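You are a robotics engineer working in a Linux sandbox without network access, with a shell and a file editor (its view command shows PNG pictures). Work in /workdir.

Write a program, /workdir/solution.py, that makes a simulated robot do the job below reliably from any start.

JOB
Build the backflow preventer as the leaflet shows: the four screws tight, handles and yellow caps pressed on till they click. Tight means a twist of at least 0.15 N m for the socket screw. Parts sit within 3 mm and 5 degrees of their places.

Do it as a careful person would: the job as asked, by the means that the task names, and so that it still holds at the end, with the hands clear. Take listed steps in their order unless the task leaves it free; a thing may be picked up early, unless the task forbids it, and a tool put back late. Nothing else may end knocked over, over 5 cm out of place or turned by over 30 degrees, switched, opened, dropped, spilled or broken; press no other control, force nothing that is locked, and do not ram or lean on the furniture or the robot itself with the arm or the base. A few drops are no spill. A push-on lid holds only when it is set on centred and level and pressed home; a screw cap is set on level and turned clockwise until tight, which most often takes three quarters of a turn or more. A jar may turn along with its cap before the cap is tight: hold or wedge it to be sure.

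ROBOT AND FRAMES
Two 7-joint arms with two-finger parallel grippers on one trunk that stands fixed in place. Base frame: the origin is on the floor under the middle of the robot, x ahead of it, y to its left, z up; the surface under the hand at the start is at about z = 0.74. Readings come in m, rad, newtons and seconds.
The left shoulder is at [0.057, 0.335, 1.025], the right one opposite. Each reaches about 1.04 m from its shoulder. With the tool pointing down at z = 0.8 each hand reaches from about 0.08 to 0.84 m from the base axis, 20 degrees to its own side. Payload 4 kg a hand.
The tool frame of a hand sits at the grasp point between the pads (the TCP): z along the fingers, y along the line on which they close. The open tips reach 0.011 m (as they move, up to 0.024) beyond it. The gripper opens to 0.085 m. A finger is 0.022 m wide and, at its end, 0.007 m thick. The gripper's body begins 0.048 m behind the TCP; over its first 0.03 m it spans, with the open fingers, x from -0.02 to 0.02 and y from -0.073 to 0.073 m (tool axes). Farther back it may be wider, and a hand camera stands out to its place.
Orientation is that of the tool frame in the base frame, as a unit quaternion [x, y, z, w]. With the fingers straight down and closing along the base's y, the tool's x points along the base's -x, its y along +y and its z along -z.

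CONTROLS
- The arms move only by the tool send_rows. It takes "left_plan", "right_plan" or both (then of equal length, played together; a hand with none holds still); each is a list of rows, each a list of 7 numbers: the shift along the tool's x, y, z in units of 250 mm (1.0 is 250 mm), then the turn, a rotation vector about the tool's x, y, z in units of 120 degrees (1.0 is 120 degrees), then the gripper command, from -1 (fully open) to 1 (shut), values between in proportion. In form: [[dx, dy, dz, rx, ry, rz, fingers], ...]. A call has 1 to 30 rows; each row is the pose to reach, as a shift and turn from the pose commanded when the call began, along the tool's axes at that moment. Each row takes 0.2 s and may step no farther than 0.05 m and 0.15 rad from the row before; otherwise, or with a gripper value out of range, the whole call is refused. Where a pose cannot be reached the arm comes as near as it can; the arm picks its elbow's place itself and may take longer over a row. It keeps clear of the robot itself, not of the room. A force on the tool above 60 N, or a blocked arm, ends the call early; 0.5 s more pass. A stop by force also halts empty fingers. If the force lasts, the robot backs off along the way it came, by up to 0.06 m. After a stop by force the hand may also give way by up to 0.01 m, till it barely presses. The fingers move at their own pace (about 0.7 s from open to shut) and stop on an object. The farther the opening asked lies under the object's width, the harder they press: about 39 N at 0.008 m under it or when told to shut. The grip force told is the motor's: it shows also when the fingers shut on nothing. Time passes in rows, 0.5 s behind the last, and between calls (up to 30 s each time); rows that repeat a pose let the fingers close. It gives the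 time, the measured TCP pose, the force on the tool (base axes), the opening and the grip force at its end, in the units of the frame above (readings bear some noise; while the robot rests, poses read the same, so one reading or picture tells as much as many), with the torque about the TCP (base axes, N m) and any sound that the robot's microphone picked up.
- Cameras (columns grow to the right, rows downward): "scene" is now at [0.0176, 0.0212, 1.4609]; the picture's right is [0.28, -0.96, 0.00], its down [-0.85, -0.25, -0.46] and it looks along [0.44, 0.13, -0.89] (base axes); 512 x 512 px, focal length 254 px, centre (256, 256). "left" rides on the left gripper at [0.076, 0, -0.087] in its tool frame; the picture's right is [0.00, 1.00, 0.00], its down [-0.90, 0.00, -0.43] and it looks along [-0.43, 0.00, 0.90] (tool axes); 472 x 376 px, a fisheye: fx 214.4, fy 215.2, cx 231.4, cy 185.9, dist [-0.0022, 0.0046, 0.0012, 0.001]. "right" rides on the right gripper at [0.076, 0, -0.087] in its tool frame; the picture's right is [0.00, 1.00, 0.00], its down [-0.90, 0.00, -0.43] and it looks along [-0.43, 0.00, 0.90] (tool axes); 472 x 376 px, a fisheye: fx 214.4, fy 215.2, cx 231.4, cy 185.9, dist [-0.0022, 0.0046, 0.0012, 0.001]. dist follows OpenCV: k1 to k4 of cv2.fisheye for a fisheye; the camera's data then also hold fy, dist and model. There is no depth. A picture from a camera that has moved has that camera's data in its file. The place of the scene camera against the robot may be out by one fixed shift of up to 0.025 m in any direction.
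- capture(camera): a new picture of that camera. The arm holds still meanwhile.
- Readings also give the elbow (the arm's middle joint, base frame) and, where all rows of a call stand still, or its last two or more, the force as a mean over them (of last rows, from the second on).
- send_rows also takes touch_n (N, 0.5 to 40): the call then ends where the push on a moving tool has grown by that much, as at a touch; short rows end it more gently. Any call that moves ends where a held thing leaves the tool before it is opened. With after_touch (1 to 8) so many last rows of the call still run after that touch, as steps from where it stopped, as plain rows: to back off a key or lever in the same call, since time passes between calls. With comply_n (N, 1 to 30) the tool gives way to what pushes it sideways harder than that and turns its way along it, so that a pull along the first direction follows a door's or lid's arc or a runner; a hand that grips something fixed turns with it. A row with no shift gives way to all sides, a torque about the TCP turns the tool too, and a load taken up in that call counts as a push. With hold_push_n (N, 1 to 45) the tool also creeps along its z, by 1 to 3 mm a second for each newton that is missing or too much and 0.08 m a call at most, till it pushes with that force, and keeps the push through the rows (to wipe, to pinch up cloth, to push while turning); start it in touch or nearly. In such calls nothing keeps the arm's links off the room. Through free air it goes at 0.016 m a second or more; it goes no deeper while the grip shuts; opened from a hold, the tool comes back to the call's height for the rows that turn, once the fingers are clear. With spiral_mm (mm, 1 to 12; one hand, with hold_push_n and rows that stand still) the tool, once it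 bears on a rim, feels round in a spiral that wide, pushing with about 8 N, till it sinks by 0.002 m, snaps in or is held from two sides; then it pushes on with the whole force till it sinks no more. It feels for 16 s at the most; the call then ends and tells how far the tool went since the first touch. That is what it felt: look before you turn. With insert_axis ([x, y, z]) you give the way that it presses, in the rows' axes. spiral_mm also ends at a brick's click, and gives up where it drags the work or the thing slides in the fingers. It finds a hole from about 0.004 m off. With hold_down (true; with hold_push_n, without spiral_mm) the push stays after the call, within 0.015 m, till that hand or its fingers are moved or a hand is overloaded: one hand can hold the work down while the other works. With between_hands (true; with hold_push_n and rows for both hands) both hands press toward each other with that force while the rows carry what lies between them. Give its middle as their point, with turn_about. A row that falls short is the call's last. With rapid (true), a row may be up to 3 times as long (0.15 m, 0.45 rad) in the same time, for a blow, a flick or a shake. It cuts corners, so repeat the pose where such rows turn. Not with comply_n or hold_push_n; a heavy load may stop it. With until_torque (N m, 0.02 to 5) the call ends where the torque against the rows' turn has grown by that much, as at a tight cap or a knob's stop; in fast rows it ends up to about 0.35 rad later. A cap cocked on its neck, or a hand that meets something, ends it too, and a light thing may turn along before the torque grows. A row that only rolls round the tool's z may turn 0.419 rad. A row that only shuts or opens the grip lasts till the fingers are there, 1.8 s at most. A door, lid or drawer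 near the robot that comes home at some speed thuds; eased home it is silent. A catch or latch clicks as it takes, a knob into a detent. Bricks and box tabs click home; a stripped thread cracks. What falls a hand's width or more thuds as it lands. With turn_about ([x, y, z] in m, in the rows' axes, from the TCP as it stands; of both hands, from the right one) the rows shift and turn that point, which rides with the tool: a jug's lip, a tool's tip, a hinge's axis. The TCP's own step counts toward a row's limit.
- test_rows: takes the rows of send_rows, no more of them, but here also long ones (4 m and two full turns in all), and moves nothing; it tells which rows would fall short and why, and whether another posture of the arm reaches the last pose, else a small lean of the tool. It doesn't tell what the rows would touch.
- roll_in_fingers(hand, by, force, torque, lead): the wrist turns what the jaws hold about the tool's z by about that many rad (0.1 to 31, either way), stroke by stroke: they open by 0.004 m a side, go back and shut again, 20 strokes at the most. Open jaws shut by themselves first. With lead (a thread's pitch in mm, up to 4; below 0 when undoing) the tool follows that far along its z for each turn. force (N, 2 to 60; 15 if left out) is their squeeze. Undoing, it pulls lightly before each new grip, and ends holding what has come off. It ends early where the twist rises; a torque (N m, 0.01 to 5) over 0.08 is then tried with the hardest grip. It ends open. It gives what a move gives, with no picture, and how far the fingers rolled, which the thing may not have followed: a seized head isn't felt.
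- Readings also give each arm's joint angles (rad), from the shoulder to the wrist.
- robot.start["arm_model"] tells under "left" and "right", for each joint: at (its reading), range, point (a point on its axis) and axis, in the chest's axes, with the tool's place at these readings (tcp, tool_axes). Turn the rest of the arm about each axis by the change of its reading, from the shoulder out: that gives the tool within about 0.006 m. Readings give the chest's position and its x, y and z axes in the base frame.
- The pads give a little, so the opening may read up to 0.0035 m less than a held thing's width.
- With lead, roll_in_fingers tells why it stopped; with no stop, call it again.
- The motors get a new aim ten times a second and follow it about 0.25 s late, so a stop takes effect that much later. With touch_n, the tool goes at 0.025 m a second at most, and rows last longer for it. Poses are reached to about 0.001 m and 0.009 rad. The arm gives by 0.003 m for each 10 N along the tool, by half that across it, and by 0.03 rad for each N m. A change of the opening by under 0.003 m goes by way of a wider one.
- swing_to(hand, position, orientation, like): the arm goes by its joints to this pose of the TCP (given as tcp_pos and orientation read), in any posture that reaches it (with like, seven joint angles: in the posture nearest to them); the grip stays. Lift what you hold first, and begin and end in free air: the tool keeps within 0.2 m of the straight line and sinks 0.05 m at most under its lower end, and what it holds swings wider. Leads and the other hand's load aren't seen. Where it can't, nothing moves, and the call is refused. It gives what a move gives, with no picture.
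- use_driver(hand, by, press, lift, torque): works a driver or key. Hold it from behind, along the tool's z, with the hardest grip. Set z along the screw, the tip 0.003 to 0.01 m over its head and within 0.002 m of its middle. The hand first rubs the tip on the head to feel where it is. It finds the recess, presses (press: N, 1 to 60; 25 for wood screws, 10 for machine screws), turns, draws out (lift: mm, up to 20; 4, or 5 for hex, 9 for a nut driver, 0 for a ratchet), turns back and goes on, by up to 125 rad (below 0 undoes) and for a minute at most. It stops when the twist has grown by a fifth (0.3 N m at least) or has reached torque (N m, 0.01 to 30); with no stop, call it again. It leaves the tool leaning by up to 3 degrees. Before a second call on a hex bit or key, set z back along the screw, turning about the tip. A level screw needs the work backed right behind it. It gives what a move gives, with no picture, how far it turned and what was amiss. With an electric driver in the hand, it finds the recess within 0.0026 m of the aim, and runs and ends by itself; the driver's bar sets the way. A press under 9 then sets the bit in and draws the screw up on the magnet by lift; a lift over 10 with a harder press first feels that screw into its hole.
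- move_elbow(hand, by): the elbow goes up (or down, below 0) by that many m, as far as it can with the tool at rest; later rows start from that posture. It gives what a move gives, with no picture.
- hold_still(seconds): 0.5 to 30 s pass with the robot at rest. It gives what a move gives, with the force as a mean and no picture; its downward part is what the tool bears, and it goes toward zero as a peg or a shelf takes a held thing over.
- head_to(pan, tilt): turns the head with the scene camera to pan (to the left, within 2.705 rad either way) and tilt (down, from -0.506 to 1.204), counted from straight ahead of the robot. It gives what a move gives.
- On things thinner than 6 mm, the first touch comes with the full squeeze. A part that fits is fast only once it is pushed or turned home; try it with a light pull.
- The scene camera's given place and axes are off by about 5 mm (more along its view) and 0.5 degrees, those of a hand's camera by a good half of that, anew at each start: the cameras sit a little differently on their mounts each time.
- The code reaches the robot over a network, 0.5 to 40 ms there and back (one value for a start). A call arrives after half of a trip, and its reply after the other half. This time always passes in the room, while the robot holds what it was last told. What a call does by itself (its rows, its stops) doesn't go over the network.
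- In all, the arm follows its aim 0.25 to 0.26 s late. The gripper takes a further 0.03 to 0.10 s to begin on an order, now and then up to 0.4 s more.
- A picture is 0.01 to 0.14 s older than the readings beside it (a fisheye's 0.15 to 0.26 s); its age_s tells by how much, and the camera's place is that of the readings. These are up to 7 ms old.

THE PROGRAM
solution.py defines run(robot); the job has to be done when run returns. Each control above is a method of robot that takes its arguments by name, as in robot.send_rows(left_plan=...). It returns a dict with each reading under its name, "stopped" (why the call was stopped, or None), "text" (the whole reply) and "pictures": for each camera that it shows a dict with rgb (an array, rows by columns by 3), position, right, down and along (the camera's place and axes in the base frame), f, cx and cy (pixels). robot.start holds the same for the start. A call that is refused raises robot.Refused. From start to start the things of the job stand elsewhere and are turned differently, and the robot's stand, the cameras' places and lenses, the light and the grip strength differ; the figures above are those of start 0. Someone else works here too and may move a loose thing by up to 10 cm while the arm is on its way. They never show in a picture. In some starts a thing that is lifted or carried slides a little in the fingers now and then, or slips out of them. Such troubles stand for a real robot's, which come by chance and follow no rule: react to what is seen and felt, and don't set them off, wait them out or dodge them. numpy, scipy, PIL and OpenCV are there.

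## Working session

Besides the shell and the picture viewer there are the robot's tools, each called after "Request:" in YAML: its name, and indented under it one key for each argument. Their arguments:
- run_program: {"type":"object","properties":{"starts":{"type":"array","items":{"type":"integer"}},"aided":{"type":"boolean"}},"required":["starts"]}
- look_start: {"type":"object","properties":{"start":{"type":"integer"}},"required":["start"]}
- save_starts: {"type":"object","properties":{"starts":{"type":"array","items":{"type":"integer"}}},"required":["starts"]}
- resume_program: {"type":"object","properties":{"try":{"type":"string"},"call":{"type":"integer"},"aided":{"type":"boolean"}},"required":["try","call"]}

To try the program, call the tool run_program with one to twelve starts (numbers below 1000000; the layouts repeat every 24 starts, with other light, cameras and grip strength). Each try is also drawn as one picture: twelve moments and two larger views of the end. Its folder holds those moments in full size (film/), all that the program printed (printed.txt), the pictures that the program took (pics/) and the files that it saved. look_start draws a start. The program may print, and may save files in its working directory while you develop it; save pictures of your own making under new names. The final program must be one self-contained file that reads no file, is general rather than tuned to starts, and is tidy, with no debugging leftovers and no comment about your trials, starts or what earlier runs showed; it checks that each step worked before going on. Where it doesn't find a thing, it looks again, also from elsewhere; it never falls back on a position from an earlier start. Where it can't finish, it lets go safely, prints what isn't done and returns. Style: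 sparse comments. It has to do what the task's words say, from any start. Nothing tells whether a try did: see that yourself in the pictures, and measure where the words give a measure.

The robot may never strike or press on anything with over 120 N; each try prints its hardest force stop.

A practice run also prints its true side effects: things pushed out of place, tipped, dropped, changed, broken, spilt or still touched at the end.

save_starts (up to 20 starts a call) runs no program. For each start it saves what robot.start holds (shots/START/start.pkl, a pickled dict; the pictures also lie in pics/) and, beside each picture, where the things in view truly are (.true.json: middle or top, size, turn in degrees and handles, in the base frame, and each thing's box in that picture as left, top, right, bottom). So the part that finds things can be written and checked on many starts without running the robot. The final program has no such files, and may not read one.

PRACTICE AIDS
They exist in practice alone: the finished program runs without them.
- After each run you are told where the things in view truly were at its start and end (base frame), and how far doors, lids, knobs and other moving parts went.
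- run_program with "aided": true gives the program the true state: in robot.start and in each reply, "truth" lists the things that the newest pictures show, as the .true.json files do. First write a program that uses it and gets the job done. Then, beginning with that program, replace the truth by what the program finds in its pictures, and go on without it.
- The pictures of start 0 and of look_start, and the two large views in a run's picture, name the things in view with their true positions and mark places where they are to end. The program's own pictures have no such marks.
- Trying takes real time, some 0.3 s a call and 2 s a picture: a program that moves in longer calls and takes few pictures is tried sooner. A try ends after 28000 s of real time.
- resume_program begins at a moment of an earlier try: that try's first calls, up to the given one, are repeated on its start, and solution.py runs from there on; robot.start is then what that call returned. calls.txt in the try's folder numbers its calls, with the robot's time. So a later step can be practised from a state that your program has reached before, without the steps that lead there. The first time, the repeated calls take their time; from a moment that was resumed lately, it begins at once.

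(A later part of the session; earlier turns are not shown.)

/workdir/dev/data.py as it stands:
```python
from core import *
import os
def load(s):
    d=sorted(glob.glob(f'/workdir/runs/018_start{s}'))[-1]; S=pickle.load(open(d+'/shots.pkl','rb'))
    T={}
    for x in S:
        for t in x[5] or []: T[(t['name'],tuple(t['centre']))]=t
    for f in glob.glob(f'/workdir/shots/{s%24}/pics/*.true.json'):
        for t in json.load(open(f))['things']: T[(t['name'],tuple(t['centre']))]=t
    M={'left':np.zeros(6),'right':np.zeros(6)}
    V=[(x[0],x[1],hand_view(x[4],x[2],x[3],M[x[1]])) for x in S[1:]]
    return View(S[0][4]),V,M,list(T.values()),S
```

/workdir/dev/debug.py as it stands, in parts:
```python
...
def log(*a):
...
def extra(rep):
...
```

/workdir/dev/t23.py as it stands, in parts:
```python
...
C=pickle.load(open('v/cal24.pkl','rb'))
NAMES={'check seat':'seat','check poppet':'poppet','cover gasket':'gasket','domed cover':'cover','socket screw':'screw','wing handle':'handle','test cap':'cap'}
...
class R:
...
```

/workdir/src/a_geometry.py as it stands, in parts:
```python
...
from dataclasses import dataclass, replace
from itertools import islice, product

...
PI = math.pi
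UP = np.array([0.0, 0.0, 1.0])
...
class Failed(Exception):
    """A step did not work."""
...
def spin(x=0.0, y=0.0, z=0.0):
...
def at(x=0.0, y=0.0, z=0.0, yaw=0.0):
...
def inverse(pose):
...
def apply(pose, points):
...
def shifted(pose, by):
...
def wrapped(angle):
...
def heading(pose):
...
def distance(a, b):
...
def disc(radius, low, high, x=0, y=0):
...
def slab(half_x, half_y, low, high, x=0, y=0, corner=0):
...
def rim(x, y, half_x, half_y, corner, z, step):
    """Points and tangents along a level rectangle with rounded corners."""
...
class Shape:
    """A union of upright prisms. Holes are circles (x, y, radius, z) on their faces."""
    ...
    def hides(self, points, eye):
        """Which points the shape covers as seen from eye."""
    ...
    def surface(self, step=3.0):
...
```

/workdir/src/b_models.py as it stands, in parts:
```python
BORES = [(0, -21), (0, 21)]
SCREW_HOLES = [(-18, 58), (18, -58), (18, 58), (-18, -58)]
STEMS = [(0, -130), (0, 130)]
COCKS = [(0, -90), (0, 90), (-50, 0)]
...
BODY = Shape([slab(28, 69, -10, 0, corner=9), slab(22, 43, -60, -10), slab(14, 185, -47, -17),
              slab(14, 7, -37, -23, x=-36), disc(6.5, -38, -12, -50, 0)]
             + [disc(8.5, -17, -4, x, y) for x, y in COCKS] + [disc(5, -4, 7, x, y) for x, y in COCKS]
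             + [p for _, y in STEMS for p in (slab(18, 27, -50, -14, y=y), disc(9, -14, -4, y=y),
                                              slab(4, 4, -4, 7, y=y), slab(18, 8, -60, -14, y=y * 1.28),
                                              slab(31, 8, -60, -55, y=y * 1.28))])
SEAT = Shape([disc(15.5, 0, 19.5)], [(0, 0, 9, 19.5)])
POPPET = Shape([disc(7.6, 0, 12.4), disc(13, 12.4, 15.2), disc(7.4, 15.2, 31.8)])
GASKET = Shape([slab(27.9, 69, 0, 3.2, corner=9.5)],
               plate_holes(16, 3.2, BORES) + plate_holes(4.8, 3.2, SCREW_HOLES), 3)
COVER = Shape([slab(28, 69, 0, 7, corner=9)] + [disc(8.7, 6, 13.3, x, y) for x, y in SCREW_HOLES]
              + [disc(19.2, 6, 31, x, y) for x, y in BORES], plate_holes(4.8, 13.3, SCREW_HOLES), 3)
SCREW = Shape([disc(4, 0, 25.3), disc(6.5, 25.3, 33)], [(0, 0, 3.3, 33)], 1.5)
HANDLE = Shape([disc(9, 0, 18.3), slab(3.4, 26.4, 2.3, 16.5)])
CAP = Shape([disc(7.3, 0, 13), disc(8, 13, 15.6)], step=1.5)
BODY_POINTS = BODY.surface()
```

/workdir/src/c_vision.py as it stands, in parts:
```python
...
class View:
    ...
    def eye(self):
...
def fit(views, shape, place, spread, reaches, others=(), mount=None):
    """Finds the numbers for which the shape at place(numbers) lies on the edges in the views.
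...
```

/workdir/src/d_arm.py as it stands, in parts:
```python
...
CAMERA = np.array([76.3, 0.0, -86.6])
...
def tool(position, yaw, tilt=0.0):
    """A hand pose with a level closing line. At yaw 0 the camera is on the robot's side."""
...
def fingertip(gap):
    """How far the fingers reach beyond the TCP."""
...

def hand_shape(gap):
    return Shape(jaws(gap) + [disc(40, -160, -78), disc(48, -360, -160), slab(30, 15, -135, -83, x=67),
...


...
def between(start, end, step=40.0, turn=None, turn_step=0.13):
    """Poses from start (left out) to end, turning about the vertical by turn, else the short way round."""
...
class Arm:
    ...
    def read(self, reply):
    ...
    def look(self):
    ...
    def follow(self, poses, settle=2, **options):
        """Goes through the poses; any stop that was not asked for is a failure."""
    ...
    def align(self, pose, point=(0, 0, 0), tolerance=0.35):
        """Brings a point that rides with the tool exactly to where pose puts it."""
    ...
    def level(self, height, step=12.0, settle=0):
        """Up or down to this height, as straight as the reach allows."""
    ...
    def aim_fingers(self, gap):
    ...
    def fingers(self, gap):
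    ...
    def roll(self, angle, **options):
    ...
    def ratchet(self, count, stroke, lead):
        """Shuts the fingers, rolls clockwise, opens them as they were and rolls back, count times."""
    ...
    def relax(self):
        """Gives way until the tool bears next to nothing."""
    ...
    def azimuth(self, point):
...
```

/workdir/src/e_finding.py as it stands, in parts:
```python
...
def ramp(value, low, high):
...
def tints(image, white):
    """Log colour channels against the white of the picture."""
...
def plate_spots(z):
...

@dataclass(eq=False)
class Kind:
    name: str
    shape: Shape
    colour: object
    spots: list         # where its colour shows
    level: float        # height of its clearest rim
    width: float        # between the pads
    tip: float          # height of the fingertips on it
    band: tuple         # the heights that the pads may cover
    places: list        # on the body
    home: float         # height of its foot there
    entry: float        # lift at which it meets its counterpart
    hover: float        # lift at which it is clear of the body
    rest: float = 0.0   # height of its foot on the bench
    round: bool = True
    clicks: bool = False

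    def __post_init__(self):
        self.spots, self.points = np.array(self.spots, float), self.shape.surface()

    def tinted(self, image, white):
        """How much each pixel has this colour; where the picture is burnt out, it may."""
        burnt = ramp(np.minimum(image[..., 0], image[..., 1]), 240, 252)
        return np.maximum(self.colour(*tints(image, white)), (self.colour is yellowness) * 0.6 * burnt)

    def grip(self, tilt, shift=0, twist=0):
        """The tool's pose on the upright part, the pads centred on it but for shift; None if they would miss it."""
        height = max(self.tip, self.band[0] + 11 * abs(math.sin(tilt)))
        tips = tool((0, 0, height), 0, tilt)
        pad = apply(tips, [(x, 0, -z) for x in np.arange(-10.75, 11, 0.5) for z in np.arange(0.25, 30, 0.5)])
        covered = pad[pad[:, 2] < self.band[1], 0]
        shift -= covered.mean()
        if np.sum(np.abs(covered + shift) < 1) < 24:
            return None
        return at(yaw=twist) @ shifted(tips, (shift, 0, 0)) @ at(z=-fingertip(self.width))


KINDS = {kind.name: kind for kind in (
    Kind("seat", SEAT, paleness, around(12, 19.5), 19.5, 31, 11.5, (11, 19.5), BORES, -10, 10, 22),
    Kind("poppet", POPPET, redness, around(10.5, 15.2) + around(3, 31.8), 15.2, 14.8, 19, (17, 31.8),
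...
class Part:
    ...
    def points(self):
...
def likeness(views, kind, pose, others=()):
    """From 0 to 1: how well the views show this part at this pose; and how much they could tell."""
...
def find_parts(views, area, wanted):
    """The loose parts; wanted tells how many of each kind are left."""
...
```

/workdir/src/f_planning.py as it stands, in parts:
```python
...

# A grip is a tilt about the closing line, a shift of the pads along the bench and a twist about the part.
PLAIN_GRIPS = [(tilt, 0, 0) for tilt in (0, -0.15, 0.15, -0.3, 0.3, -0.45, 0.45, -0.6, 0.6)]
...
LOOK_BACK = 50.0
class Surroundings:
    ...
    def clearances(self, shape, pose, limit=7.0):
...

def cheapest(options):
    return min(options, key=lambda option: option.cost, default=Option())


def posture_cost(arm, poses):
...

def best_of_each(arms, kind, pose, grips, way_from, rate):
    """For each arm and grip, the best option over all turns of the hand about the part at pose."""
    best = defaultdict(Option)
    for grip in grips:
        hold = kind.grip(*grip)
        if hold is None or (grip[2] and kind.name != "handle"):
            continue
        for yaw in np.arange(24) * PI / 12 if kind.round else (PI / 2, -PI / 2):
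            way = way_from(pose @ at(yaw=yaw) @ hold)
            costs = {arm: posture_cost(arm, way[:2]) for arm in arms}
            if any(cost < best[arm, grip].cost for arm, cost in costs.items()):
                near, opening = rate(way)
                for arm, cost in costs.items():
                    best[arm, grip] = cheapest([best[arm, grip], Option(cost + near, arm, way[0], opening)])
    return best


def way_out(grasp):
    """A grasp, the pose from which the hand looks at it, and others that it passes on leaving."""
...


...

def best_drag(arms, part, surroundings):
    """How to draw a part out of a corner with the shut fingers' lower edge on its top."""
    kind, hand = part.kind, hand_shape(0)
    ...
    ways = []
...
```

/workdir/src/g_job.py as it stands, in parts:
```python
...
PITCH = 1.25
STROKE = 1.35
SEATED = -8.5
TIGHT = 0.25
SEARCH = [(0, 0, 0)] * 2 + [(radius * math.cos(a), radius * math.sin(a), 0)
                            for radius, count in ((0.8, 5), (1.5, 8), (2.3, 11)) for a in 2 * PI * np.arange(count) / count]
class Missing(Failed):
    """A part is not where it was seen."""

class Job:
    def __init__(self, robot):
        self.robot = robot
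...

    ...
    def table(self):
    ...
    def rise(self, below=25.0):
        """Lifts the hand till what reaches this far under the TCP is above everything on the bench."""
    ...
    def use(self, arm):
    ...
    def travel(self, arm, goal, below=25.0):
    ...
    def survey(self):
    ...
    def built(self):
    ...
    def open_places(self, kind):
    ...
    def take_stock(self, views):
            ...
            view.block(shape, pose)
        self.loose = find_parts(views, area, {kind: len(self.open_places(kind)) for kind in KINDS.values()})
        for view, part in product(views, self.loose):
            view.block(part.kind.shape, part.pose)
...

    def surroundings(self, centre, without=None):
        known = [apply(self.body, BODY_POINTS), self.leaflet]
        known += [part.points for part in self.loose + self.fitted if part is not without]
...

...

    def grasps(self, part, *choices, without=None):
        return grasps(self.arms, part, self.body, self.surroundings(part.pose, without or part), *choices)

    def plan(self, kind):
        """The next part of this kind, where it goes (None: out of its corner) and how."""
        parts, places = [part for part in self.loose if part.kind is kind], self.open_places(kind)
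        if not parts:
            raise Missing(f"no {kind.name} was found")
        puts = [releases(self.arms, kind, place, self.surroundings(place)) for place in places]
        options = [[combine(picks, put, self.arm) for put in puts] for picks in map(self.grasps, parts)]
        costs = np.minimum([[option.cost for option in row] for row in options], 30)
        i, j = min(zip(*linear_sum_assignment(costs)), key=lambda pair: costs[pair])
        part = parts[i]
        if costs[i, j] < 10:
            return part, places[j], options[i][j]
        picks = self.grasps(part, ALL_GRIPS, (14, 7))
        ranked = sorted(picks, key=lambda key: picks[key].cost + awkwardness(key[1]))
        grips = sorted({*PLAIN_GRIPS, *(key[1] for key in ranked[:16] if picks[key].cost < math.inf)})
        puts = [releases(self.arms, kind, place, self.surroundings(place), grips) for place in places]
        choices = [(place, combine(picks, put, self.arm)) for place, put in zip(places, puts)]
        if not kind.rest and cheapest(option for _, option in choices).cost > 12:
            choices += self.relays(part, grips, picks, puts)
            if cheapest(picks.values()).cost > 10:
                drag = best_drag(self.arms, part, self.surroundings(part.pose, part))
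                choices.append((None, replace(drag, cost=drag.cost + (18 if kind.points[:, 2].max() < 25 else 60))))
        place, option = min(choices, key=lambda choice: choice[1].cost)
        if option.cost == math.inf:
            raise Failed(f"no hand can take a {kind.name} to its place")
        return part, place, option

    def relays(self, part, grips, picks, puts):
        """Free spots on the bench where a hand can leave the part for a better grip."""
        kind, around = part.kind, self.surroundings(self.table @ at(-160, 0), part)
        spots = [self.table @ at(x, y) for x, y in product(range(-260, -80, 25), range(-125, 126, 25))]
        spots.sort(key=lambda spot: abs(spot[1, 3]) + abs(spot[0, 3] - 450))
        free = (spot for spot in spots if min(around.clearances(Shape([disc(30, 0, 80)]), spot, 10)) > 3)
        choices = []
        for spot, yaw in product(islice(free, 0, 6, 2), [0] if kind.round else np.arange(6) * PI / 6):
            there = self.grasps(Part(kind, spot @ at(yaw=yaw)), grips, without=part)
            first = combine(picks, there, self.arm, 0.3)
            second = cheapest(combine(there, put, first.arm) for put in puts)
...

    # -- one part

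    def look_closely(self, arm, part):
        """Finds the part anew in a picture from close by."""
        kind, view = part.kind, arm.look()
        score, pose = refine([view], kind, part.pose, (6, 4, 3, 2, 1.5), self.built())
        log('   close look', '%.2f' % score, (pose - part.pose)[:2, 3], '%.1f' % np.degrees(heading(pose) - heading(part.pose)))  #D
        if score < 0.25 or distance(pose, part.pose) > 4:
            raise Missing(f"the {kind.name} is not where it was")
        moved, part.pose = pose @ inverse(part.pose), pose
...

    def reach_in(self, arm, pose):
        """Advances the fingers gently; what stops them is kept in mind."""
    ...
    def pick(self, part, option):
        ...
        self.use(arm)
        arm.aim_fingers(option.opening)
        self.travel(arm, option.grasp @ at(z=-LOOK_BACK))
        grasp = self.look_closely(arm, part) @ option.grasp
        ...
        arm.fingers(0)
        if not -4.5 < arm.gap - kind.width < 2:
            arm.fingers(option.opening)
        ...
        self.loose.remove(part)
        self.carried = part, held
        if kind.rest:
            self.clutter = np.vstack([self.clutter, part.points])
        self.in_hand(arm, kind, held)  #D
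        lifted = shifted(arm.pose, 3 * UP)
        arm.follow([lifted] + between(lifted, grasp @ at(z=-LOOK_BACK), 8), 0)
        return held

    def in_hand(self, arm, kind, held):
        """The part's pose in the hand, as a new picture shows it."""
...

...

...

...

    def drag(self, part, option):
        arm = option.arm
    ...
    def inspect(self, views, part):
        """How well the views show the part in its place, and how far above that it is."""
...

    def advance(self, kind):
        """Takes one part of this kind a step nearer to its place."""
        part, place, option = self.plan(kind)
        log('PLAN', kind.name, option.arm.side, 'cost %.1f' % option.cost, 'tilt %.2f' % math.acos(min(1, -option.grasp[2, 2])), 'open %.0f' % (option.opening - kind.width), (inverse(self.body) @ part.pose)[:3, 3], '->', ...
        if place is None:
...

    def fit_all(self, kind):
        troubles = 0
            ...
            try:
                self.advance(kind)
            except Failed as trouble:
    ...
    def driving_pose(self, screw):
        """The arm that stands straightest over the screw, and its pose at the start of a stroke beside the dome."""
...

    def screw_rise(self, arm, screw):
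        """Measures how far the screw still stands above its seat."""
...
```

View /workdir/v/b.png

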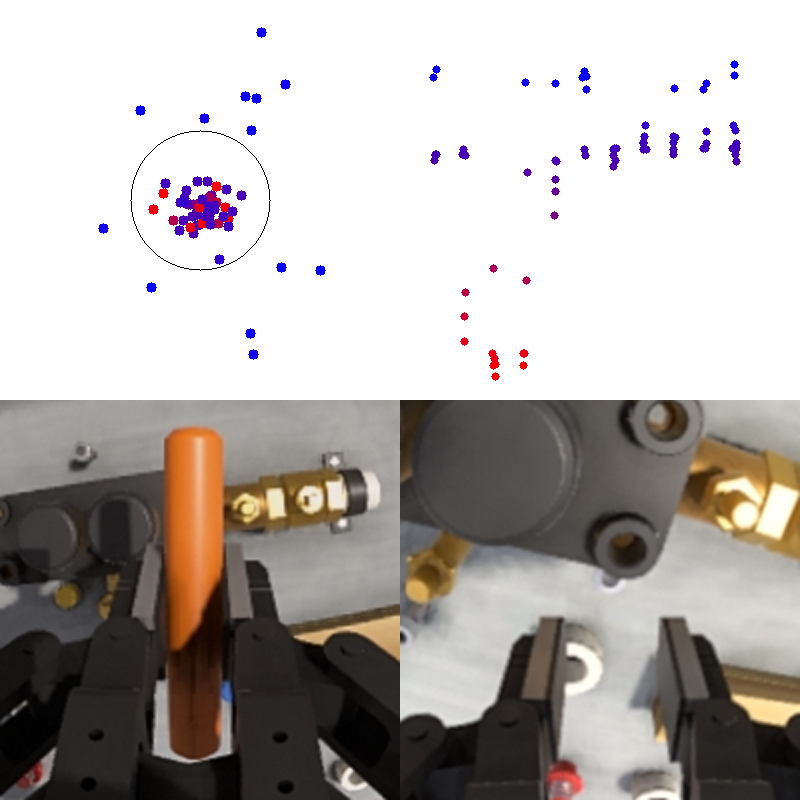

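```bash
cd /workdir; cp -r src v/src_020; python3 - <<'E'
def sub(p,a,b,new,inclusive=False):
    s=open(p).read(); i=s.index(a); j=s.index(b,i) if b else len(s)
    open(p,'w').write(s[:i]+new+s[j:])
def rep(p,a,b,n=1):
    s=open(p).read(); assert s.count(a)>=1,(p,a); open(p,'w').write(s.replace(a,b) if n==0 else s.replace(a,b,n))
rep('src/a_geometry.py','from itertools','from functools import lru_cache\nfrom itertools')
rep('src/b_models.py','BODY_POINTS','''KEY_BLOCK = Shape([slab(45, 27, 0, 42)], step=3)
KEY_BAR, BAR_ON_KEY = Shape([disc(8, -47, 47)]), at(z=108) @ spin(y=PI / 2)
BODY_POINTS''')
rep('src/d_arm.py','def hand_shape','@lru_cache(maxsize=None)\ndef hand_shape')
p='src/e_finding.py'
sub(p,'@dataclass(eq=False)\nclass Kind','@dataclass(eq=False)\nclass Part','''@dataclass(eq=False)
class Grip:
    width: float
    pose: np.ndarray    # of the tool, on the upright part
    cost: float
    plain: bool


def grips(width, tip, low, high, twists=(0,)):
    """Grips with the fingertips at height tip and the pads between low and high: tilted, shifted and twisted."""
    pad = [(x, 0, -z) for x in np.arange(-10.75, 11, 0.5) for z in np.arange(0.25, 30, 0.5)]
    found = []
    for tilt in (0, -0.15, 0.15, -0.22, -0.3, 0.3, -0.45, 0.45, -0.6, 0.6, -0.75):
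        tips = tool((0, 0, max(tip, low + 11 * abs(math.sin(tilt)))), 0, tilt)
        x, _, z = apply(tips, pad).T
        covered = x[z < high]
        for shift, twist in product((0, -5, 5, -9.5, 9.5), twists):
            offset = shift - covered.mean()
            if np.sum(np.abs(covered + offset) < 1) >= 24:
                pose = at(yaw=twist) @ shifted(tips, (offset, 0, 0)) @ at(z=-fingertip(width))
                found.append(Grip(width, pose, 7 * abs(tilt) + (shift / 4) ** 2 + 3 * abs(twist),
                                  not shift and not twist and tilt not in (-0.22, -0.75)))
    return found


@dataclass(eq=False)
class Kind:
    name: str
    shape: Shape
    colour: object
    spots: list         # where its colour shows
    level: float        # height of its clearest rim
    grips: list = ()
    places: list = ()   # on the body
    home: float = 0.0   # height of its foot there
    entry: float = 0.0  # lift at which it meets its counterpart
    hover: float = 0.0  # lift at which it is clear of the body
    rest: float = 0.0   # height of its foot on the bench
    round: bool = True
    clicks: bool = False

    def __post_init__(self):
        self.spots, self.points = np.array(self.spots, float), self.shape.surface()
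        self.plain_grips = [grip for grip in self.grips if grip.plain]

    def tinted(self, image, white):
        """How much each pixel has this colour; where the picture is burnt out, it may."""
        burnt = ramp(np.minimum(image[..., 0], image[..., 1]), 240, 252)
        return np.maximum(self.colour(*tints(image, white)), (self.colour is yellowness) * 0.6 * burnt)


KINDS = {kind.name: kind for kind in (
    Kind("seat", SEAT, paleness, around(12, 19.5), 19.5, grips(31, 11.5, 11, 19.5), BORES, -10, 10, 22),
    Kind("poppet", POPPET, redness, around(10.5, 15.2) + around(3, 31.8), 15.2, grips(14.8, 19, 17, 31.8),
         BORES, -2, 11.5, 15),
    Kind("gasket", GASKET, greenness, plate_spots(3.2), 3.2, grips(55.8, -1.5, -6, 3.2), [(0, 0)], 0, 9.5, 34,
         rest=18, round=False),
    Kind("cover", COVER, darkness, plate_spots(7), 7, grips(56, 2, 1.3, 7), [(0, 0)], 3, 6.5, 31, round=False),
    Kind("screw", SCREW, paleness, around(5, 33), 33, grips(13, 24.5, 21, 33), SCREW_HOLES, -1, 17.3, 21),
    Kind("handle", HANDLE, blueness, around(5, 18) + [(0, y, 16.5) for y in (-22, -15, 15, 22)], 16.5,
         grips(18, 5, 2, 18, (0, -0.3, 0.3)) + grips(52.8, 11.5, 9, 16.5, (PI / 2,)), STEMS, -3, 10, 14,
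         round=False, clicks=True),
    Kind("cap", CAP, yellowness, around(5, 15.6) + around(4, 4)[::2], 15.6, grips(16, 5, 2, 15.6), COCKS, -3, 10, 14,
         clicks=True))}
BLOCK = Kind("key block", KEY_BLOCK, yellowness, [(x, y, 42) for x in (-36, -12, 12, 36) for y in (-21, 21)], 42,
             round=False)
KEY = Kind("key", Shape([disc(3.3, 0, 84), disc(7, 84, 100), slab(48, 8, 100, 116)]), None, [], 116,
           entry=32, hover=40, round=False)


''')
p='src/f_planning.py'
sub(p,'# A grip is a tilt','LOOK_BACK','')
sub(p,'@dataclass\nclass Option','def cheapest','''@dataclass
class Option:
    cost: float = math.inf
    arm: Arm = None
    grasp: np.ndarray = None
    width: float = 0.0
    margin: float = 0.0
    release: np.ndarray = None


''')
sub(p,'def best_of_each','def way_out','''def best_of_each(arms, kind, pose, grips, way_from, rate):
    """For each arm and grip, the best option over all turns of the hand about the part at pose."""
    best = defaultdict(Option)
    for grip, yaw in product(grips, np.arange(24) * PI / 12 if kind.round else (PI / 2, -PI / 2)):
        way = way_from(pose @ at(yaw=yaw) @ grip.pose)
        costs = {arm: posture_cost(arm, way[:2]) for arm in arms}
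        if any(cost < best[arm, grip].cost for arm, cost in costs.items()):
            near, margin = rate(way, grip.width)
            for arm, cost in costs.items():
                best[arm, grip] = cheapest([best[arm, grip], Option(cost + near, arm, way[0], grip.width, margin)])
    return best


''')
sub(p,'def grasps','def best_drag','''def hidden(part, eye, built):
    """The share of a part's top that the built things cover."""
    spots = apply(part.pose, part.kind.spots)
    return np.any([shape.hides(apply(inverse(pose), spots), apply(inverse(pose), eye)) for shape, pose in built],
                  0).mean()


def grasps(arms, part, built, surroundings, grips, margins=(14,)):
    near = [(shape, pose) for shape, pose in built if shape in (BODY, COVER)]

    def rate(way, width):
        cost, margin = min((surroundings.cost(hand_shape(width + m), way) + (14 - m) / 3, m) for m in margins)
        if cost < math.inf:
            cost += 8 * hidden(part, apply(way[1], CAMERA), near)
            cost += 0.3 * surroundings.cost(part.kind.shape, [pose @ inverse(way[0]) @ part.pose for pose in way[1:]])
        return cost, margin

    return best_of_each(arms, part.kind, part.pose, grips, way_out, rate)


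def releases(arms, kind, place, surroundings, grips):
    return best_of_each(arms, kind, place, grips,
                        lambda pose: [shifted(pose, lift * UP) for lift in (0, kind.hover + 8, 70)],
                        lambda way, width: (surroundings.cost(hand_shape(width + 7), way), 7))


def combine(picks, puts, current, care=1.0):
    return cheapest(replace(pick, release=puts[arm, grip].grasp,
                            cost=pick.cost + puts[arm, grip].cost + care * grip.cost + (arm is not current))
                    for (arm, grip), pick in picks.items())


''')
p='src/g_job.py'
rep(p,'''        self.loose = find_parts(views, area, {kind: len(self.open_places(kind)) for kind in KINDS.values()})
''','''        self.loose = find_parts(views, area, {BLOCK: 1} | {kind: len(self.open_places(kind)) for kind in KINDS.values()})
''')
sub(p,'    def grasps(self','    # -- one part','''    def grasps(self, part, *choices, without=None):
        return grasps(self.arms, part, self.built(), self.surroundings(part.pose, without or part), *choices)

    def releases(self, kind, grips):
        return [releases(self.arms, kind, place, self.surroundings(place), grips) for place in self.open_places(kind)]

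    def plan(self, kind):
        """The next part of this kind, where it goes (None: out of its corner) and how."""
        parts, places = [part for part in self.loose if part.kind is kind], self.open_places(kind)
        if not parts:
            raise Missing(f"no {kind.name} was found")
        puts = self.releases(kind, kind.plain_grips)
        picks = [self.grasps(part, kind.plain_grips) for part in parts]
        options = [[combine(pick, put, self.arm) for put in puts] for pick in picks]
        costs = np.minimum([[option.cost for option in row] for row in options], 30)
        i, j = min(zip(*linear_sum_assignment(costs)), key=lambda pair: costs[pair])
        part = parts[i]
        if costs[i, j] < 10:
            return part, places[j], options[i][j]
        grips, picks, puts = self.all_ways(part)
        choices = [(place, combine(picks, put, self.arm)) for place, put in zip(places, puts)]
        if not kind.rest and cheapest(option for _, option in choices).cost > 12:
            choices += self.relays(part, grips, picks, puts)
            if cheapest(picks.values()).cost > 10 and kind.points[:, 2].max() < 25:
                drag = best_drag(self.arms, part, self.surroundings(part.pose, part))
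                choices.append((None, replace(drag, cost=drag.cost + 18)))
        place, option = min(choices, key=lambda choice: choice[1].cost)
        if option.cost == math.inf:
            raise Failed(f"no hand can take a {kind.name} to its place")
        return part, place, option

    def all_ways(self, part):
        """The grips worth a thought on an awkward part, with their picks and releases."""
        picks = self.grasps(part, part.kind.grips, (14, 7))
        ranked = sorted(picks, key=lambda key: picks[key].cost + key[1].cost)
        good = [grip for arm, grip in ranked[:16] if picks[arm, grip].cost < math.inf]
        grips = [grip for grip in part.kind.grips if grip.plain or grip in good]
        return grips, picks, self.releases(part.kind, grips)

    def relays(self, part, grips, picks, puts):
        """Free spots on the bench where a hand can leave the part for a better grip."""
        kind, around = part.kind, self.surroundings(self.table @ at(-160, 0), part)
        spots = [self.table @ at(x, y) for x, y in product(range(-260, -80, 25), range(-125, 126, 25))]
        spots.sort(key=lambda spot: abs(spot[1, 3]) + abs(spot[0, 3] - 450))
        free = (spot for spot in spots if min(around.clearances(Shape([disc(30, 0, 80)]), spot, 10)) > 3)
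        choices = []
        for spot, yaw in product(islice(free, 0, 6, 2), [0] if kind.round else np.arange(6) * PI / 6):
            there = self.grasps(Part(kind, spot @ at(yaw=yaw)), grips, without=part)
            first = combine(picks, there, self.arm, 0.3)
            second = cheapest(combine(there, put, first.arm) for put in puts)
            choices.append((spot @ at(yaw=yaw), replace(first, cost=first.cost + second.cost + 3)))
        return choices

    def early_moves(self):
        """Moves to free spots for the parts that the cover would shut in."""
        cover = Part(KINDS["cover"], self.open_places(KINDS["cover"])[0])
        for part in list(self.loose):
            if part.kind.name in ("screw", "handle", "cap") and distance(part.pose, self.table) < 130:
                self.fitted.append(cover)
                later = cheapest(self.grasps(part, part.kind.plain_grips).values()).cost
                if later > 10:
                    later = cheapest(self.grasps(part, part.kind.grips, (14, 7)).values()).cost
                self.fitted.remove(cover)
                if later > 10:
                    grips, picks, puts = self.all_ways(part)
                    if cheapest(picks.values()).cost < min(later - 4, 16):
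                        yield part, *min(self.relays(part, grips, picks, puts), key=lambda choice: choice[1].cost)

''')
rep(p,'''        kind, view = part.kind, arm.look()
''','''        kind, view = part.kind, arm.look()
        if hidden(part, view.eye, self.built()) > 0.5:
            log('   close look: hidden')  #D
            return np.eye(4)
''')
s=open(p).read()
s=s.replace('option.opening - kind.width','option.margin').replace('option.opening','option.width + option.margin').replace('arm.gap - kind.width < 2','arm.gap - option.width < 2')
s=s.replace('self.carried = part, held\n','self.carried = Load(part, held, option.width)\n')
s=s.replace('self.in_hand(arm, kind, held)  #D','self.in_hand()  #D')
s=s.replace('''        arm.follow([lifted] + between(lifted, grasp @ at(z=-LOOK_BACK), 8), 0)
        return held
''','''        arm.follow([lifted] + between(lifted, grasp @ at(z=-LOOK_BACK), 8), 0)
''')
s=s.replace('''class Job:
''','''@dataclass
class Load:
    part: Part
    held: np.ndarray    # its pose in the hand
    width: float


class Job:
''')
open(p,'w').write(s)
sub(p,'    def in_hand(','    def drag(','''    def in_hand(self):
        """The part's pose in the hand, as a new picture shows it."""
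        arm, load = self.arm, self.carried
        kind, held = load.part.kind, load.held
        view, pads = arm.look(), at(z=fingertip(load.width) - 5)

        def slid(x, z, turn):
            return at(x, 0, z) @ pads @ spin(y=turn) @ inverse(pads) @ held

        if kind is KEY:
            numbers = fit([view], KEY_BAR, lambda n: arm.pose @ slid(*n) @ BAR_ON_KEY, [2, 3, 0.1], (4, 3, 2, 1.5))
            return log('   in hand key', numbers[:2], '%.1f deg' % np.degrees(numbers[2]))  #D
        numbers = fit([view], kind.shape, lambda n: arm.pose @ slid(*n), [2, 3, 0.1], (4, 3, 2, 1.5))
        log('   in hand', kind.name, 'perp %.1f' % (numbers[:2] @ (0.82, 0.58)), numbers[:2], '%.1f deg' % np.degrees(numbers[2]), 'score %.2f %.2f' % (likeness([view], kind, arm.pose @ held)[0], likeness([view], kind, arm.pose @ slid(*numbers))[0]), 'gap %.1f' % arm.gap)  #D

    def check_hold(self):
        if self.arm.gap < self.carried.width - 5:
            raise Missing(f"the {self.carried.part.kind.name} slipped out")

    def carry(self, place, lift):
        """Takes the held part to lift above place; returns the tool's pose that has it in place."""
        release = place @ inverse(self.carried.held)
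        self.travel(self.arm, shifted(release, lift * UP), release[2, 3] - place[2, 3])
        self.check_hold()
        self.in_hand()
        return release

    def release(self):
        arm = self.arm
        arm.relax()
        arm.fingers(self.carried.width + 7)
        self.carried = None
        arm.level(arm.pose[2, 3] + 45, 6, 2)

    def set_down(self, place):
        part = self.carried.part
        self.arm.move(shifted(self.carry(place, 20), -3 * UP), 2, touch_n=4, settle=0)
        part.pose = place
        self.loose.append(part)
        self.release()

    def insert(self, place):
        """Lowers the held part home, feeling round for the way wherever it meets a rim."""
        arm, load, kind = self.arm, self.carried, self.carried.part.kind
        release = self.carry(place, kind.hover + 8)
        tips = apply(inverse(load.held), [(x, 0, fingertip(load.width)) for x in (-11, 11)])
        overhang = max(0, -tips[:, 2].min())

        def height():
            return (arm.pose @ load.held)[2, 3] - place[2, 3]

        def push(line, start, end, force):
            lifts = np.linspace(start, end, math.ceil((start - end) / 1.5) + 1)
            arm.follow([shifted(line, lift * UP) for lift in lifts], 1, touch_n=force)
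            log('   push %.1f' % height(), ((arm.pose @ load.held) - place)[:2, 3], arm.force, extra(arm.reply)[:200] * kind.clicks)  #D
            self.check_hold()

        arm.move(shifted(release, (kind.entry + 2) * UP), 5, touch_n=5, settle=0)
        barrier = max(kind.entry, height() - 2.5)
        for aside in SEARCH:
            line = shifted(release, aside)
            push(line, barrier + 1.5, barrier - 2.4, 4)
            if height() < barrier - 1.2:
                push(line, height() - 1, -5, 15 if kind.clicks else 6)
                if height() < 1 + overhang:
                    return
                barrier = height()
            elif height() > barrier + 0.7:
                barrier = height()
        raise Failed(f"the {kind.name} does not go in")

''')
sub(p,'    def advance(self','    def fit_all','''    def advance(self, part, place, option):
        """Takes a part to a place on the body or the bench; with no place, out of its corner."""
        kind = part.kind
        log('PLAN', kind.name, option.arm.side, 'cost %.1f' % option.cost, 'tilt %.2f' % math.acos(min(1, -option.grasp[2, 2])), 'w %.0f+%.0f' % (option.width, option.margin), (inverse(self.body) @ part.pose)[:3, 3], '->', place if place is None else (inverse(self.body) @ place)[:3, 3])  #D
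        if place is None:
            return self.drag(part, option)
        self.pick(part, option)
        turn = heading(option.release @ self.carried.held) - heading(place)
        place = place @ at(yaw=turn if kind.round else PI * round(turn / PI))
        if place[2, 3] < self.table[2, 3] + 1:
            return self.set_down(place)
        self.insert(place)
        self.release()
        part.pose = place
        self.inspect([self.arm.look()], part)
        self.fitted.append(part)

    def let_go(self):
        """Puts back what the hand still holds."""
        if self.carried and self.arm.gap > self.carried.width - 5:
            self.set_down(self.carried.part.pose)
        self.carried = None
        self.rise()

''')
rep(p,'self.advance(kind)','self.advance(*self.plan(kind))')
sub(p,'    def screw_rise(',None,'''    def take_head(self, screw):
        arm, start = self.driving_pose(screw)
        log('HEAD', arm.side, 'tilt %.2f' % math.acos(min(1, -start[2, 2])), start[:3, 3])  #D
        self.use(arm)
        arm.aim_fingers(19)
        self.travel(arm, shifted(start, 20 * UP))
        self.reach_in(arm, start)
        return arm, start

    def twist(self, arm, start, torque):
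        """One stroke of the fingers; tells whether the screw resisted with this torque."""
        arm.align(start, (0, 0, 20), 0.8)
        arm.fingers(0)
        if arm.gap < 9:
            raise Failed("the fingers missed a screw's head")
        arm.roll(STROKE, until_torque=torque)
        resisted = bool(arm.stopped)
        arm.fingers(19)
        arm.move(start, settle=0)
        log('   twist', torque, resisted)  #D
        return resisted

    def run_down(self, screw):
        arm, start = self.take_head(screw)
        lead = PITCH * STROKE / (2 * PI)
        while screw.pose[2, 3] > self.body[2, 3] + SEATED + lead:
            arm.align(start, (0, 0, 20), 0.8)
            arm.ratchet(3, STROKE, lead)
            screw.pose, start = shifted(screw.pose, -3 * lead * UP), shifted(start, -3 * lead * UP)
        if not any(self.twist(arm, start, SNUG) for _ in range(15)):
            raise Failed("a screw does not come down")
        screw.pose[2, 3] = self.body[2, 3] + SEATED
        log('   snug', self.true_screw(arm, screw))  #D

    def tighten_by_hand(self, screw):
        arm, start = self.take_head(screw)
        tight = any(self.twist(arm, start, TIGHT) for _ in range(3))
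        log('   by hand', tight, self.true_screw(arm, screw))  #D
        return tight

    def key_hold(self, key, screws):
        """The arm and the tool's pose on the key that reach it and all these screws."""
        options = []
        for arm, tilt in product(self.arms, (0, 0.15, 0.3, 0.45, 0.6)):
            hold = tool((0, 0, 108), 0, -tilt) @ at(z=-6)
            facing = at(yaw=PI * (math.cos(heading(key) - arm.azimuth(key[:3, 3])) > 0))
            poses = [key @ facing @ at(z=lift) @ hold for lift in (0, 50)]
            poses += [self.key_on(arm, screw) @ at(z=lift, yaw=side * KEY_STROKE / 2) @ hold
                      for screw in screws for side in (-1, 0, 1) for lift in (0, 18)]
            options.append(Option(posture_cost(arm, poses) + 4 * tilt, arm, facing @ hold, 16, 18))
        option = cheapest(options)
        if option.cost == math.inf:
            raise Failed("no hand can take the key to the screws")
        return option

    @staticmethod
    def key_on(arm, screw):
        top = apply(screw.pose, (0, 0, 33))
        return at(*top, arm.azimuth(top) + PI)

    def take_key(self, screws):
        block = next((part for part in self.loose if part.kind is BLOCK), None)
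        if block is None:
            raise Missing("the key was not found")
        option = self.key_hold(block.pose @ at(z=10), screws)
        arm, hold = option.arm, option.grasp
        log('KEY', arm.side, 'cost %.1f' % option.cost, 'tilt %.2f' % math.acos(min(1, -hold[2, 2])))  #D
        self.use(arm)
        arm.aim_fingers(option.width + option.margin)
        self.travel(arm, block.pose @ at(z=10) @ hold @ at(z=-LOOK_BACK))
        self.look_closely(arm, block)
        key = block.pose @ at(z=10)
        x, y, yaw = fit([arm.look()], KEY_BAR, lambda n: key @ at(n[0], n[1], 0, n[2]) @ BAR_ON_KEY, [3, 3, 0.05],
                        (5, 4, 3, 2, 1.5))
        log('   bar', np.array([x, y, np.degrees(yaw)]), key[:3, 3])  #D
        key = key @ at(x, y, 0, yaw)
        self.reach_in(arm, key @ hold)
        arm.align(key @ hold, tolerance=0.4)
        arm.fingers(0)
        if abs(arm.gap - option.width) > 3:
            arm.fingers(option.width + option.margin)
            raise Missing("the fingers missed the key")
        key = key @ at(yaw=heading(hold))
        held = inverse(arm.pose) @ key
        held[1, 3] = 0
        self.carried = Load(Part(KEY, key), held, option.width)
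        self.in_hand()  #D
        arm.move(shifted(arm.pose, 48 * UP), 4)
        return block

    def tighten_with_key(self, screw):
        """Sets the key on the head and turns it under a light push, till it has dropped in and the screw resists."""
        arm, load = self.arm, self.carried
        start = self.key_on(arm, screw) @ at(yaw=KEY_STROKE / 2)
        self.carry(start, 16)

        def hand(aside, lift, turn=0.0):
            return shifted(start, aside + lift * UP) @ at(yaw=-turn) @ inverse(load.held)

        def tip():
            return (arm.pose @ load.held - start)[:3, 3]

        places, aside = iter(np.array(SEARCH, float)), np.zeros(3)
        for _ in range(len(SEARCH) + 6):
            arm.move(hand(aside, 6), 10, settle=0)
            arm.follow([hand(aside, lift) for lift in np.arange(4.5, -7, -1.5)], 1, touch_n=4)
            self.check_hold()
            met = tip()
            arm.follow([hand(aside, met[2] - 2.5, turn) for turn in np.linspace(0, KEY_STROKE, 15)], 1,
                       until_torque=TIGHT + 0.04)
            tight, end = bool(arm.stopped), tip()
            log('   key', met, end, arm.force, tight, '%.2f' % wrapped(heading(start) - heading(arm.pose)), arm.reply[arm.side + '_ft_torque'][2])  #D
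            eased = arm.pose @ load.held @ at(yaw=0.09) @ inverse(load.held)
            arm.follow([eased, eased, shifted(eased, 4 * UP), shifted(eased, (8 - end[2]) * UP)], 0)
            if tight:
                return log('   key tight', self.true_screw(arm, screw))  #D
            if end[2] > max(met[2] - 1.5, -2.5):
                aside = next(places, aside)
        raise Failed("a screw did not come tight")

    def tighten(self):
        screws = [min((part for part in self.fitted if part.kind is KINDS["screw"]),
                      key=lambda part: distance(part.pose, self.body @ at(*hole))) for hole in SCREW_HOLES]
        screws = list(dict.fromkeys(screws))  #D
        for screw in screws:
            self.run_down(screw)
        slack = [screw for screw in screws if not self.tighten_by_hand(screw)]
        if slack:
            block = self.take_key(slack)
            try:
                for screw in slack:
                    self.tighten_with_key(screw)
            finally:
                self.insert(self.carried.part.pose)
                self.release()
        if not slack: self.tighten_by_hand(screws[0])  #D

    def build(self):
        self.survey()
        for move in self.early_moves():
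            self.advance(*move)
        for kind in KINDS.values():
            try:  #D
                self.fit_all(kind)
                if kind.name == "screw":
                    self.tighten()
            except Failed as trouble:  #D
                print('GAVE UP', trouble); log('GAVE UP', trouble); self.let_go()  #D
        self.use(None)


def run(robot):
    job = Job(robot)
    try:
        job.build()
    except Failed as trouble:
        print("Not done:", trouble)
''')
rep(p,'TIGHT = 0.25','KEY_STROKE = 1.3\nSNUG, TIGHT = 0.1, 0.23')
E
bash dev/build.sh; cat dev/t26.py; cat dev/t22.py | head -40
```

```text
from t23 import *
for s in map(int,sys.argv[1:]):
    J=truejob(s); t1=time.time(); line='%d n%d'%(s,len(J.loose))
    for kind in KINDS.values():
        line+=' |'+kind.name[:2]
        for k in range(9):
            if not J.open_places(kind): break
            try: part,place,plan=J.plan(kind)
            except Failed as e: line+=' FAIL%s'%[(inverse(J.body)@p.pose)[:2,3].round() for p in J.loose if p.kind is kind]; break
            line+=' %s%.0f/%.0f'%(plan.arm.side[0],plan.cost,math.acos(min(1,-plan.grasp[2,2]))/0.15); J.arm=plan.arm
            if place is None: line+='D'; part.pose=shifted(part.pose,(plan.release-plan.grasp)[:3,3])
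            elif place[2,3]<741: line+='R'; part.pose=place
            else: J.loose.remove(part); part.pose=place; J.fitted.append(part)
    print(line,'%.0fs'%(time.time()-t1),flush=True)
from data import *
C=pickle.load(open('v/cal24.pkl','rb'))
NAMES={'check seat':'seat','check poppet':'poppet','cover gasket':'gasket','domed cover':'cover','socket screw':'screw','wing handle':'handle','test cap':'cap'}
class R:
    def __init__(s,st): s.start=st
ims=[]
for s in map(int,sys.argv[1:]):
    sc,V,M,T,S=load(s); b,MM,lf=C[s][:3]; b=b.copy(); b[2,3]=800
    for k in M: M[k][:]=MM[k]
    J=Job(R(pickle.load(open(f'shots/{s}/start.pkl','rb')))); J.body=b
    J.leaflet = plane(lf @ spin(y=LEAFLET_LEAN - PI / 2) @ at(165, 0), 165, 300, 7).reshape(-1, 3)
    t0=time.time(); J.take_stock([v for n,sd,v in V if (sd==V[0][1] or n=='front') and n!='hand']); t1=time.time()
    wrong=[(p.kind.name,p.pose[:2,3]) for p in J.loose if not any(NAMES.get(t['name'])==p.kind.name and np.linalg.norm(np.array(t['centre'][:2])*1000-p.pose[:2,3])<3 for t in T)]
    line='%d n%d %s cl%d %.0fs'%(s,len(J.loose),wrong,len(J.clutter),t1-t0)
    im=np.zeros((175,280,3))
    for cloud,ch in((J.clutter,0),(np.vstack([p.points for p in J.loose]+[apply(b,BODY_POINTS)]),1)):
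        q=apply(inverse(b),cloud); q=q[np.argsort(q[:,2])]; r=((170-q[:,0])/3).astype(int).clip(0,174); c=((350-q[:,1])/3).astype(int).clip(0,279); im[r,c,ch]=80+(q[:,2]+60)*1.4
    ims.append(im)
    for kind in KINDS.values():
        line+=' |'+kind.name[:2]
        while J.open_places(kind):
            try: part,place,plan=J.plan(kind)
            except Failed as e: line+=' FAIL'; J.fitted.append(Part(kind,J.open_places(kind)[0])); continue
            line+=' %s%.0f/%.0f'%(plan.arm.side[0],plan.cost,math.acos(min(1,-plan.grasp[2,2]))/0.15); J.arm=plan.arm; J.loose.remove(part); part.pose=place; J.fitted.append(part)
    print(line,'%.0fs'%(time.time()-t1),flush=True)
save('v/a%s.png'%sys.argv[1],tile(ims,6))
```

```bash
cd /workdir; export OMP_NUM_THREADS=1 OPENBLAS_NUM_THREADS=1; python3 - <<'E'
p='src/g_job.py'; s=open(p).read()
s=s.replace('''        held = inverse(arm.pose) @ key
        held[1, 3] = 0
''','''        held = inverse(arm.pose) @ key
        held[1, 3] -= (held @ BAR_ON_KEY)[1, 3]
''')
open(p,'w').write(s)
p='dev/t26.py'; s=open(p).read()
s=s.replace("    for kind in KINDS.values():","""    for part,place,plan in J.early_moves():
        line+=' E:%s %s%.0f'%(part.kind.name,plan.arm and plan.arm.side[0],plan.cost); part.pose=place
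    line+=' %.0fs'%(time.time()-t1)
    for kind in KINDS.values():""").replace("/0.15); J.arm","/0.15)+'w'*(kind.name=='handle' and plan.width>30); J.arm")
open(p,'w').write(s)
E
cat > dev/t22.py <<'E'
from t23 import *
NAMES['key block']='key block'
for s in map(int,sys.argv[1:]):
    sc,V,M,T,S=load(s); b,MM,lf=C[s][:3]; b=b.copy(); b[2,3]=800
    for k in M: M[k][:]=MM[k]
    J=Job(R(pickle.load(open(f'shots/{s}/start.pkl','rb')))); J.body=b
    t0=time.time(); J.take_stock([v for n,sd,v in V if (sd==V[0][1] or n=='front') and n!='hand']); t1=time.time()
    NAMES['tee hex key']='key block'
    wrong=[(p.kind.name,p.pose[:2,3]) for p in J.loose if not any(NAMES.get(t['name'])==p.kind.name and np.linalg.norm(np.array(t['centre'][:2])*1000-p.pose[:2,3])<3 for t in T)]
    print(s,len(J.loose),wrong,'%.0fs'%(t1-t0),flush=True)
E
(timeout 550 python3 dev/t26.py 0 2 3 8 9 10 > v/o1.txt 2>&1 &) ; timeout 550 python3 dev/t22.py 5 11 1 2 8 9; cat v/o1.txt
```

```text
5 15 [] 67s
11 16 [] 73s
1 15 [] 73s
2 16 [] 62s
8 16 [] 56s
9 16 [] 59s
0 n15 3s |se l5/0 r6/1 |po l1/0 l0/0 |ga r8/0 |co r2/1 |sc r0/0 l1/0 l0/0 l1/0 |ha r1/0 l8/0w |ca l1/1 r1/0 l6/3 25s
2 n15 13s |se l7/2 r7/2 |po r2/1 r2/2 |ga r11/4 |co r7/3 |sc r1/1 l4/1 l4/3 FAIL[array([ 43., -57.])] |ha l3/1 r3/1 |ca r2/1 r3/2 r24/8D l4/2 51s
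3 n15 3s |se r4/0 r4/0 |po r0/0 l1/0 |ga l7/0 |co r2/0 |sc r0/0 r0/0 l1/0 l1/0 |ha l1/0 l8/0w |ca l0/0 l1/0 l1/0 30s
8 n15 12s |se l4/0 l3/0 |po l0/0 l0/0 |ga r8/0 |co r1/0 |sc r0/0 r0/0 r0/0 r0/0 |ha r8/1 r3/1 |ca r0/0 l1/0 l12/3R l0/0 65s
9 n15 22s |se l4/0 l8/1 |po l0/0 l0/0 |ga l7/0 |co r2/0 |sc r0/0 r0/0 r0/0 r0/0 |ha l2/0 l3/2 |ca l0/0 l0/0 l31/8D r1/0 87s
10 n15 5s |se l4/0 l3/0 |po l0/0 l0/0 |ga r8/0 |co r1/0 |sc r0/0 r0/0 l1/0 l0/0 |ha l4/2 r24/8D r4/0 |ca r0/0 r0/0 r0/0 39s
```

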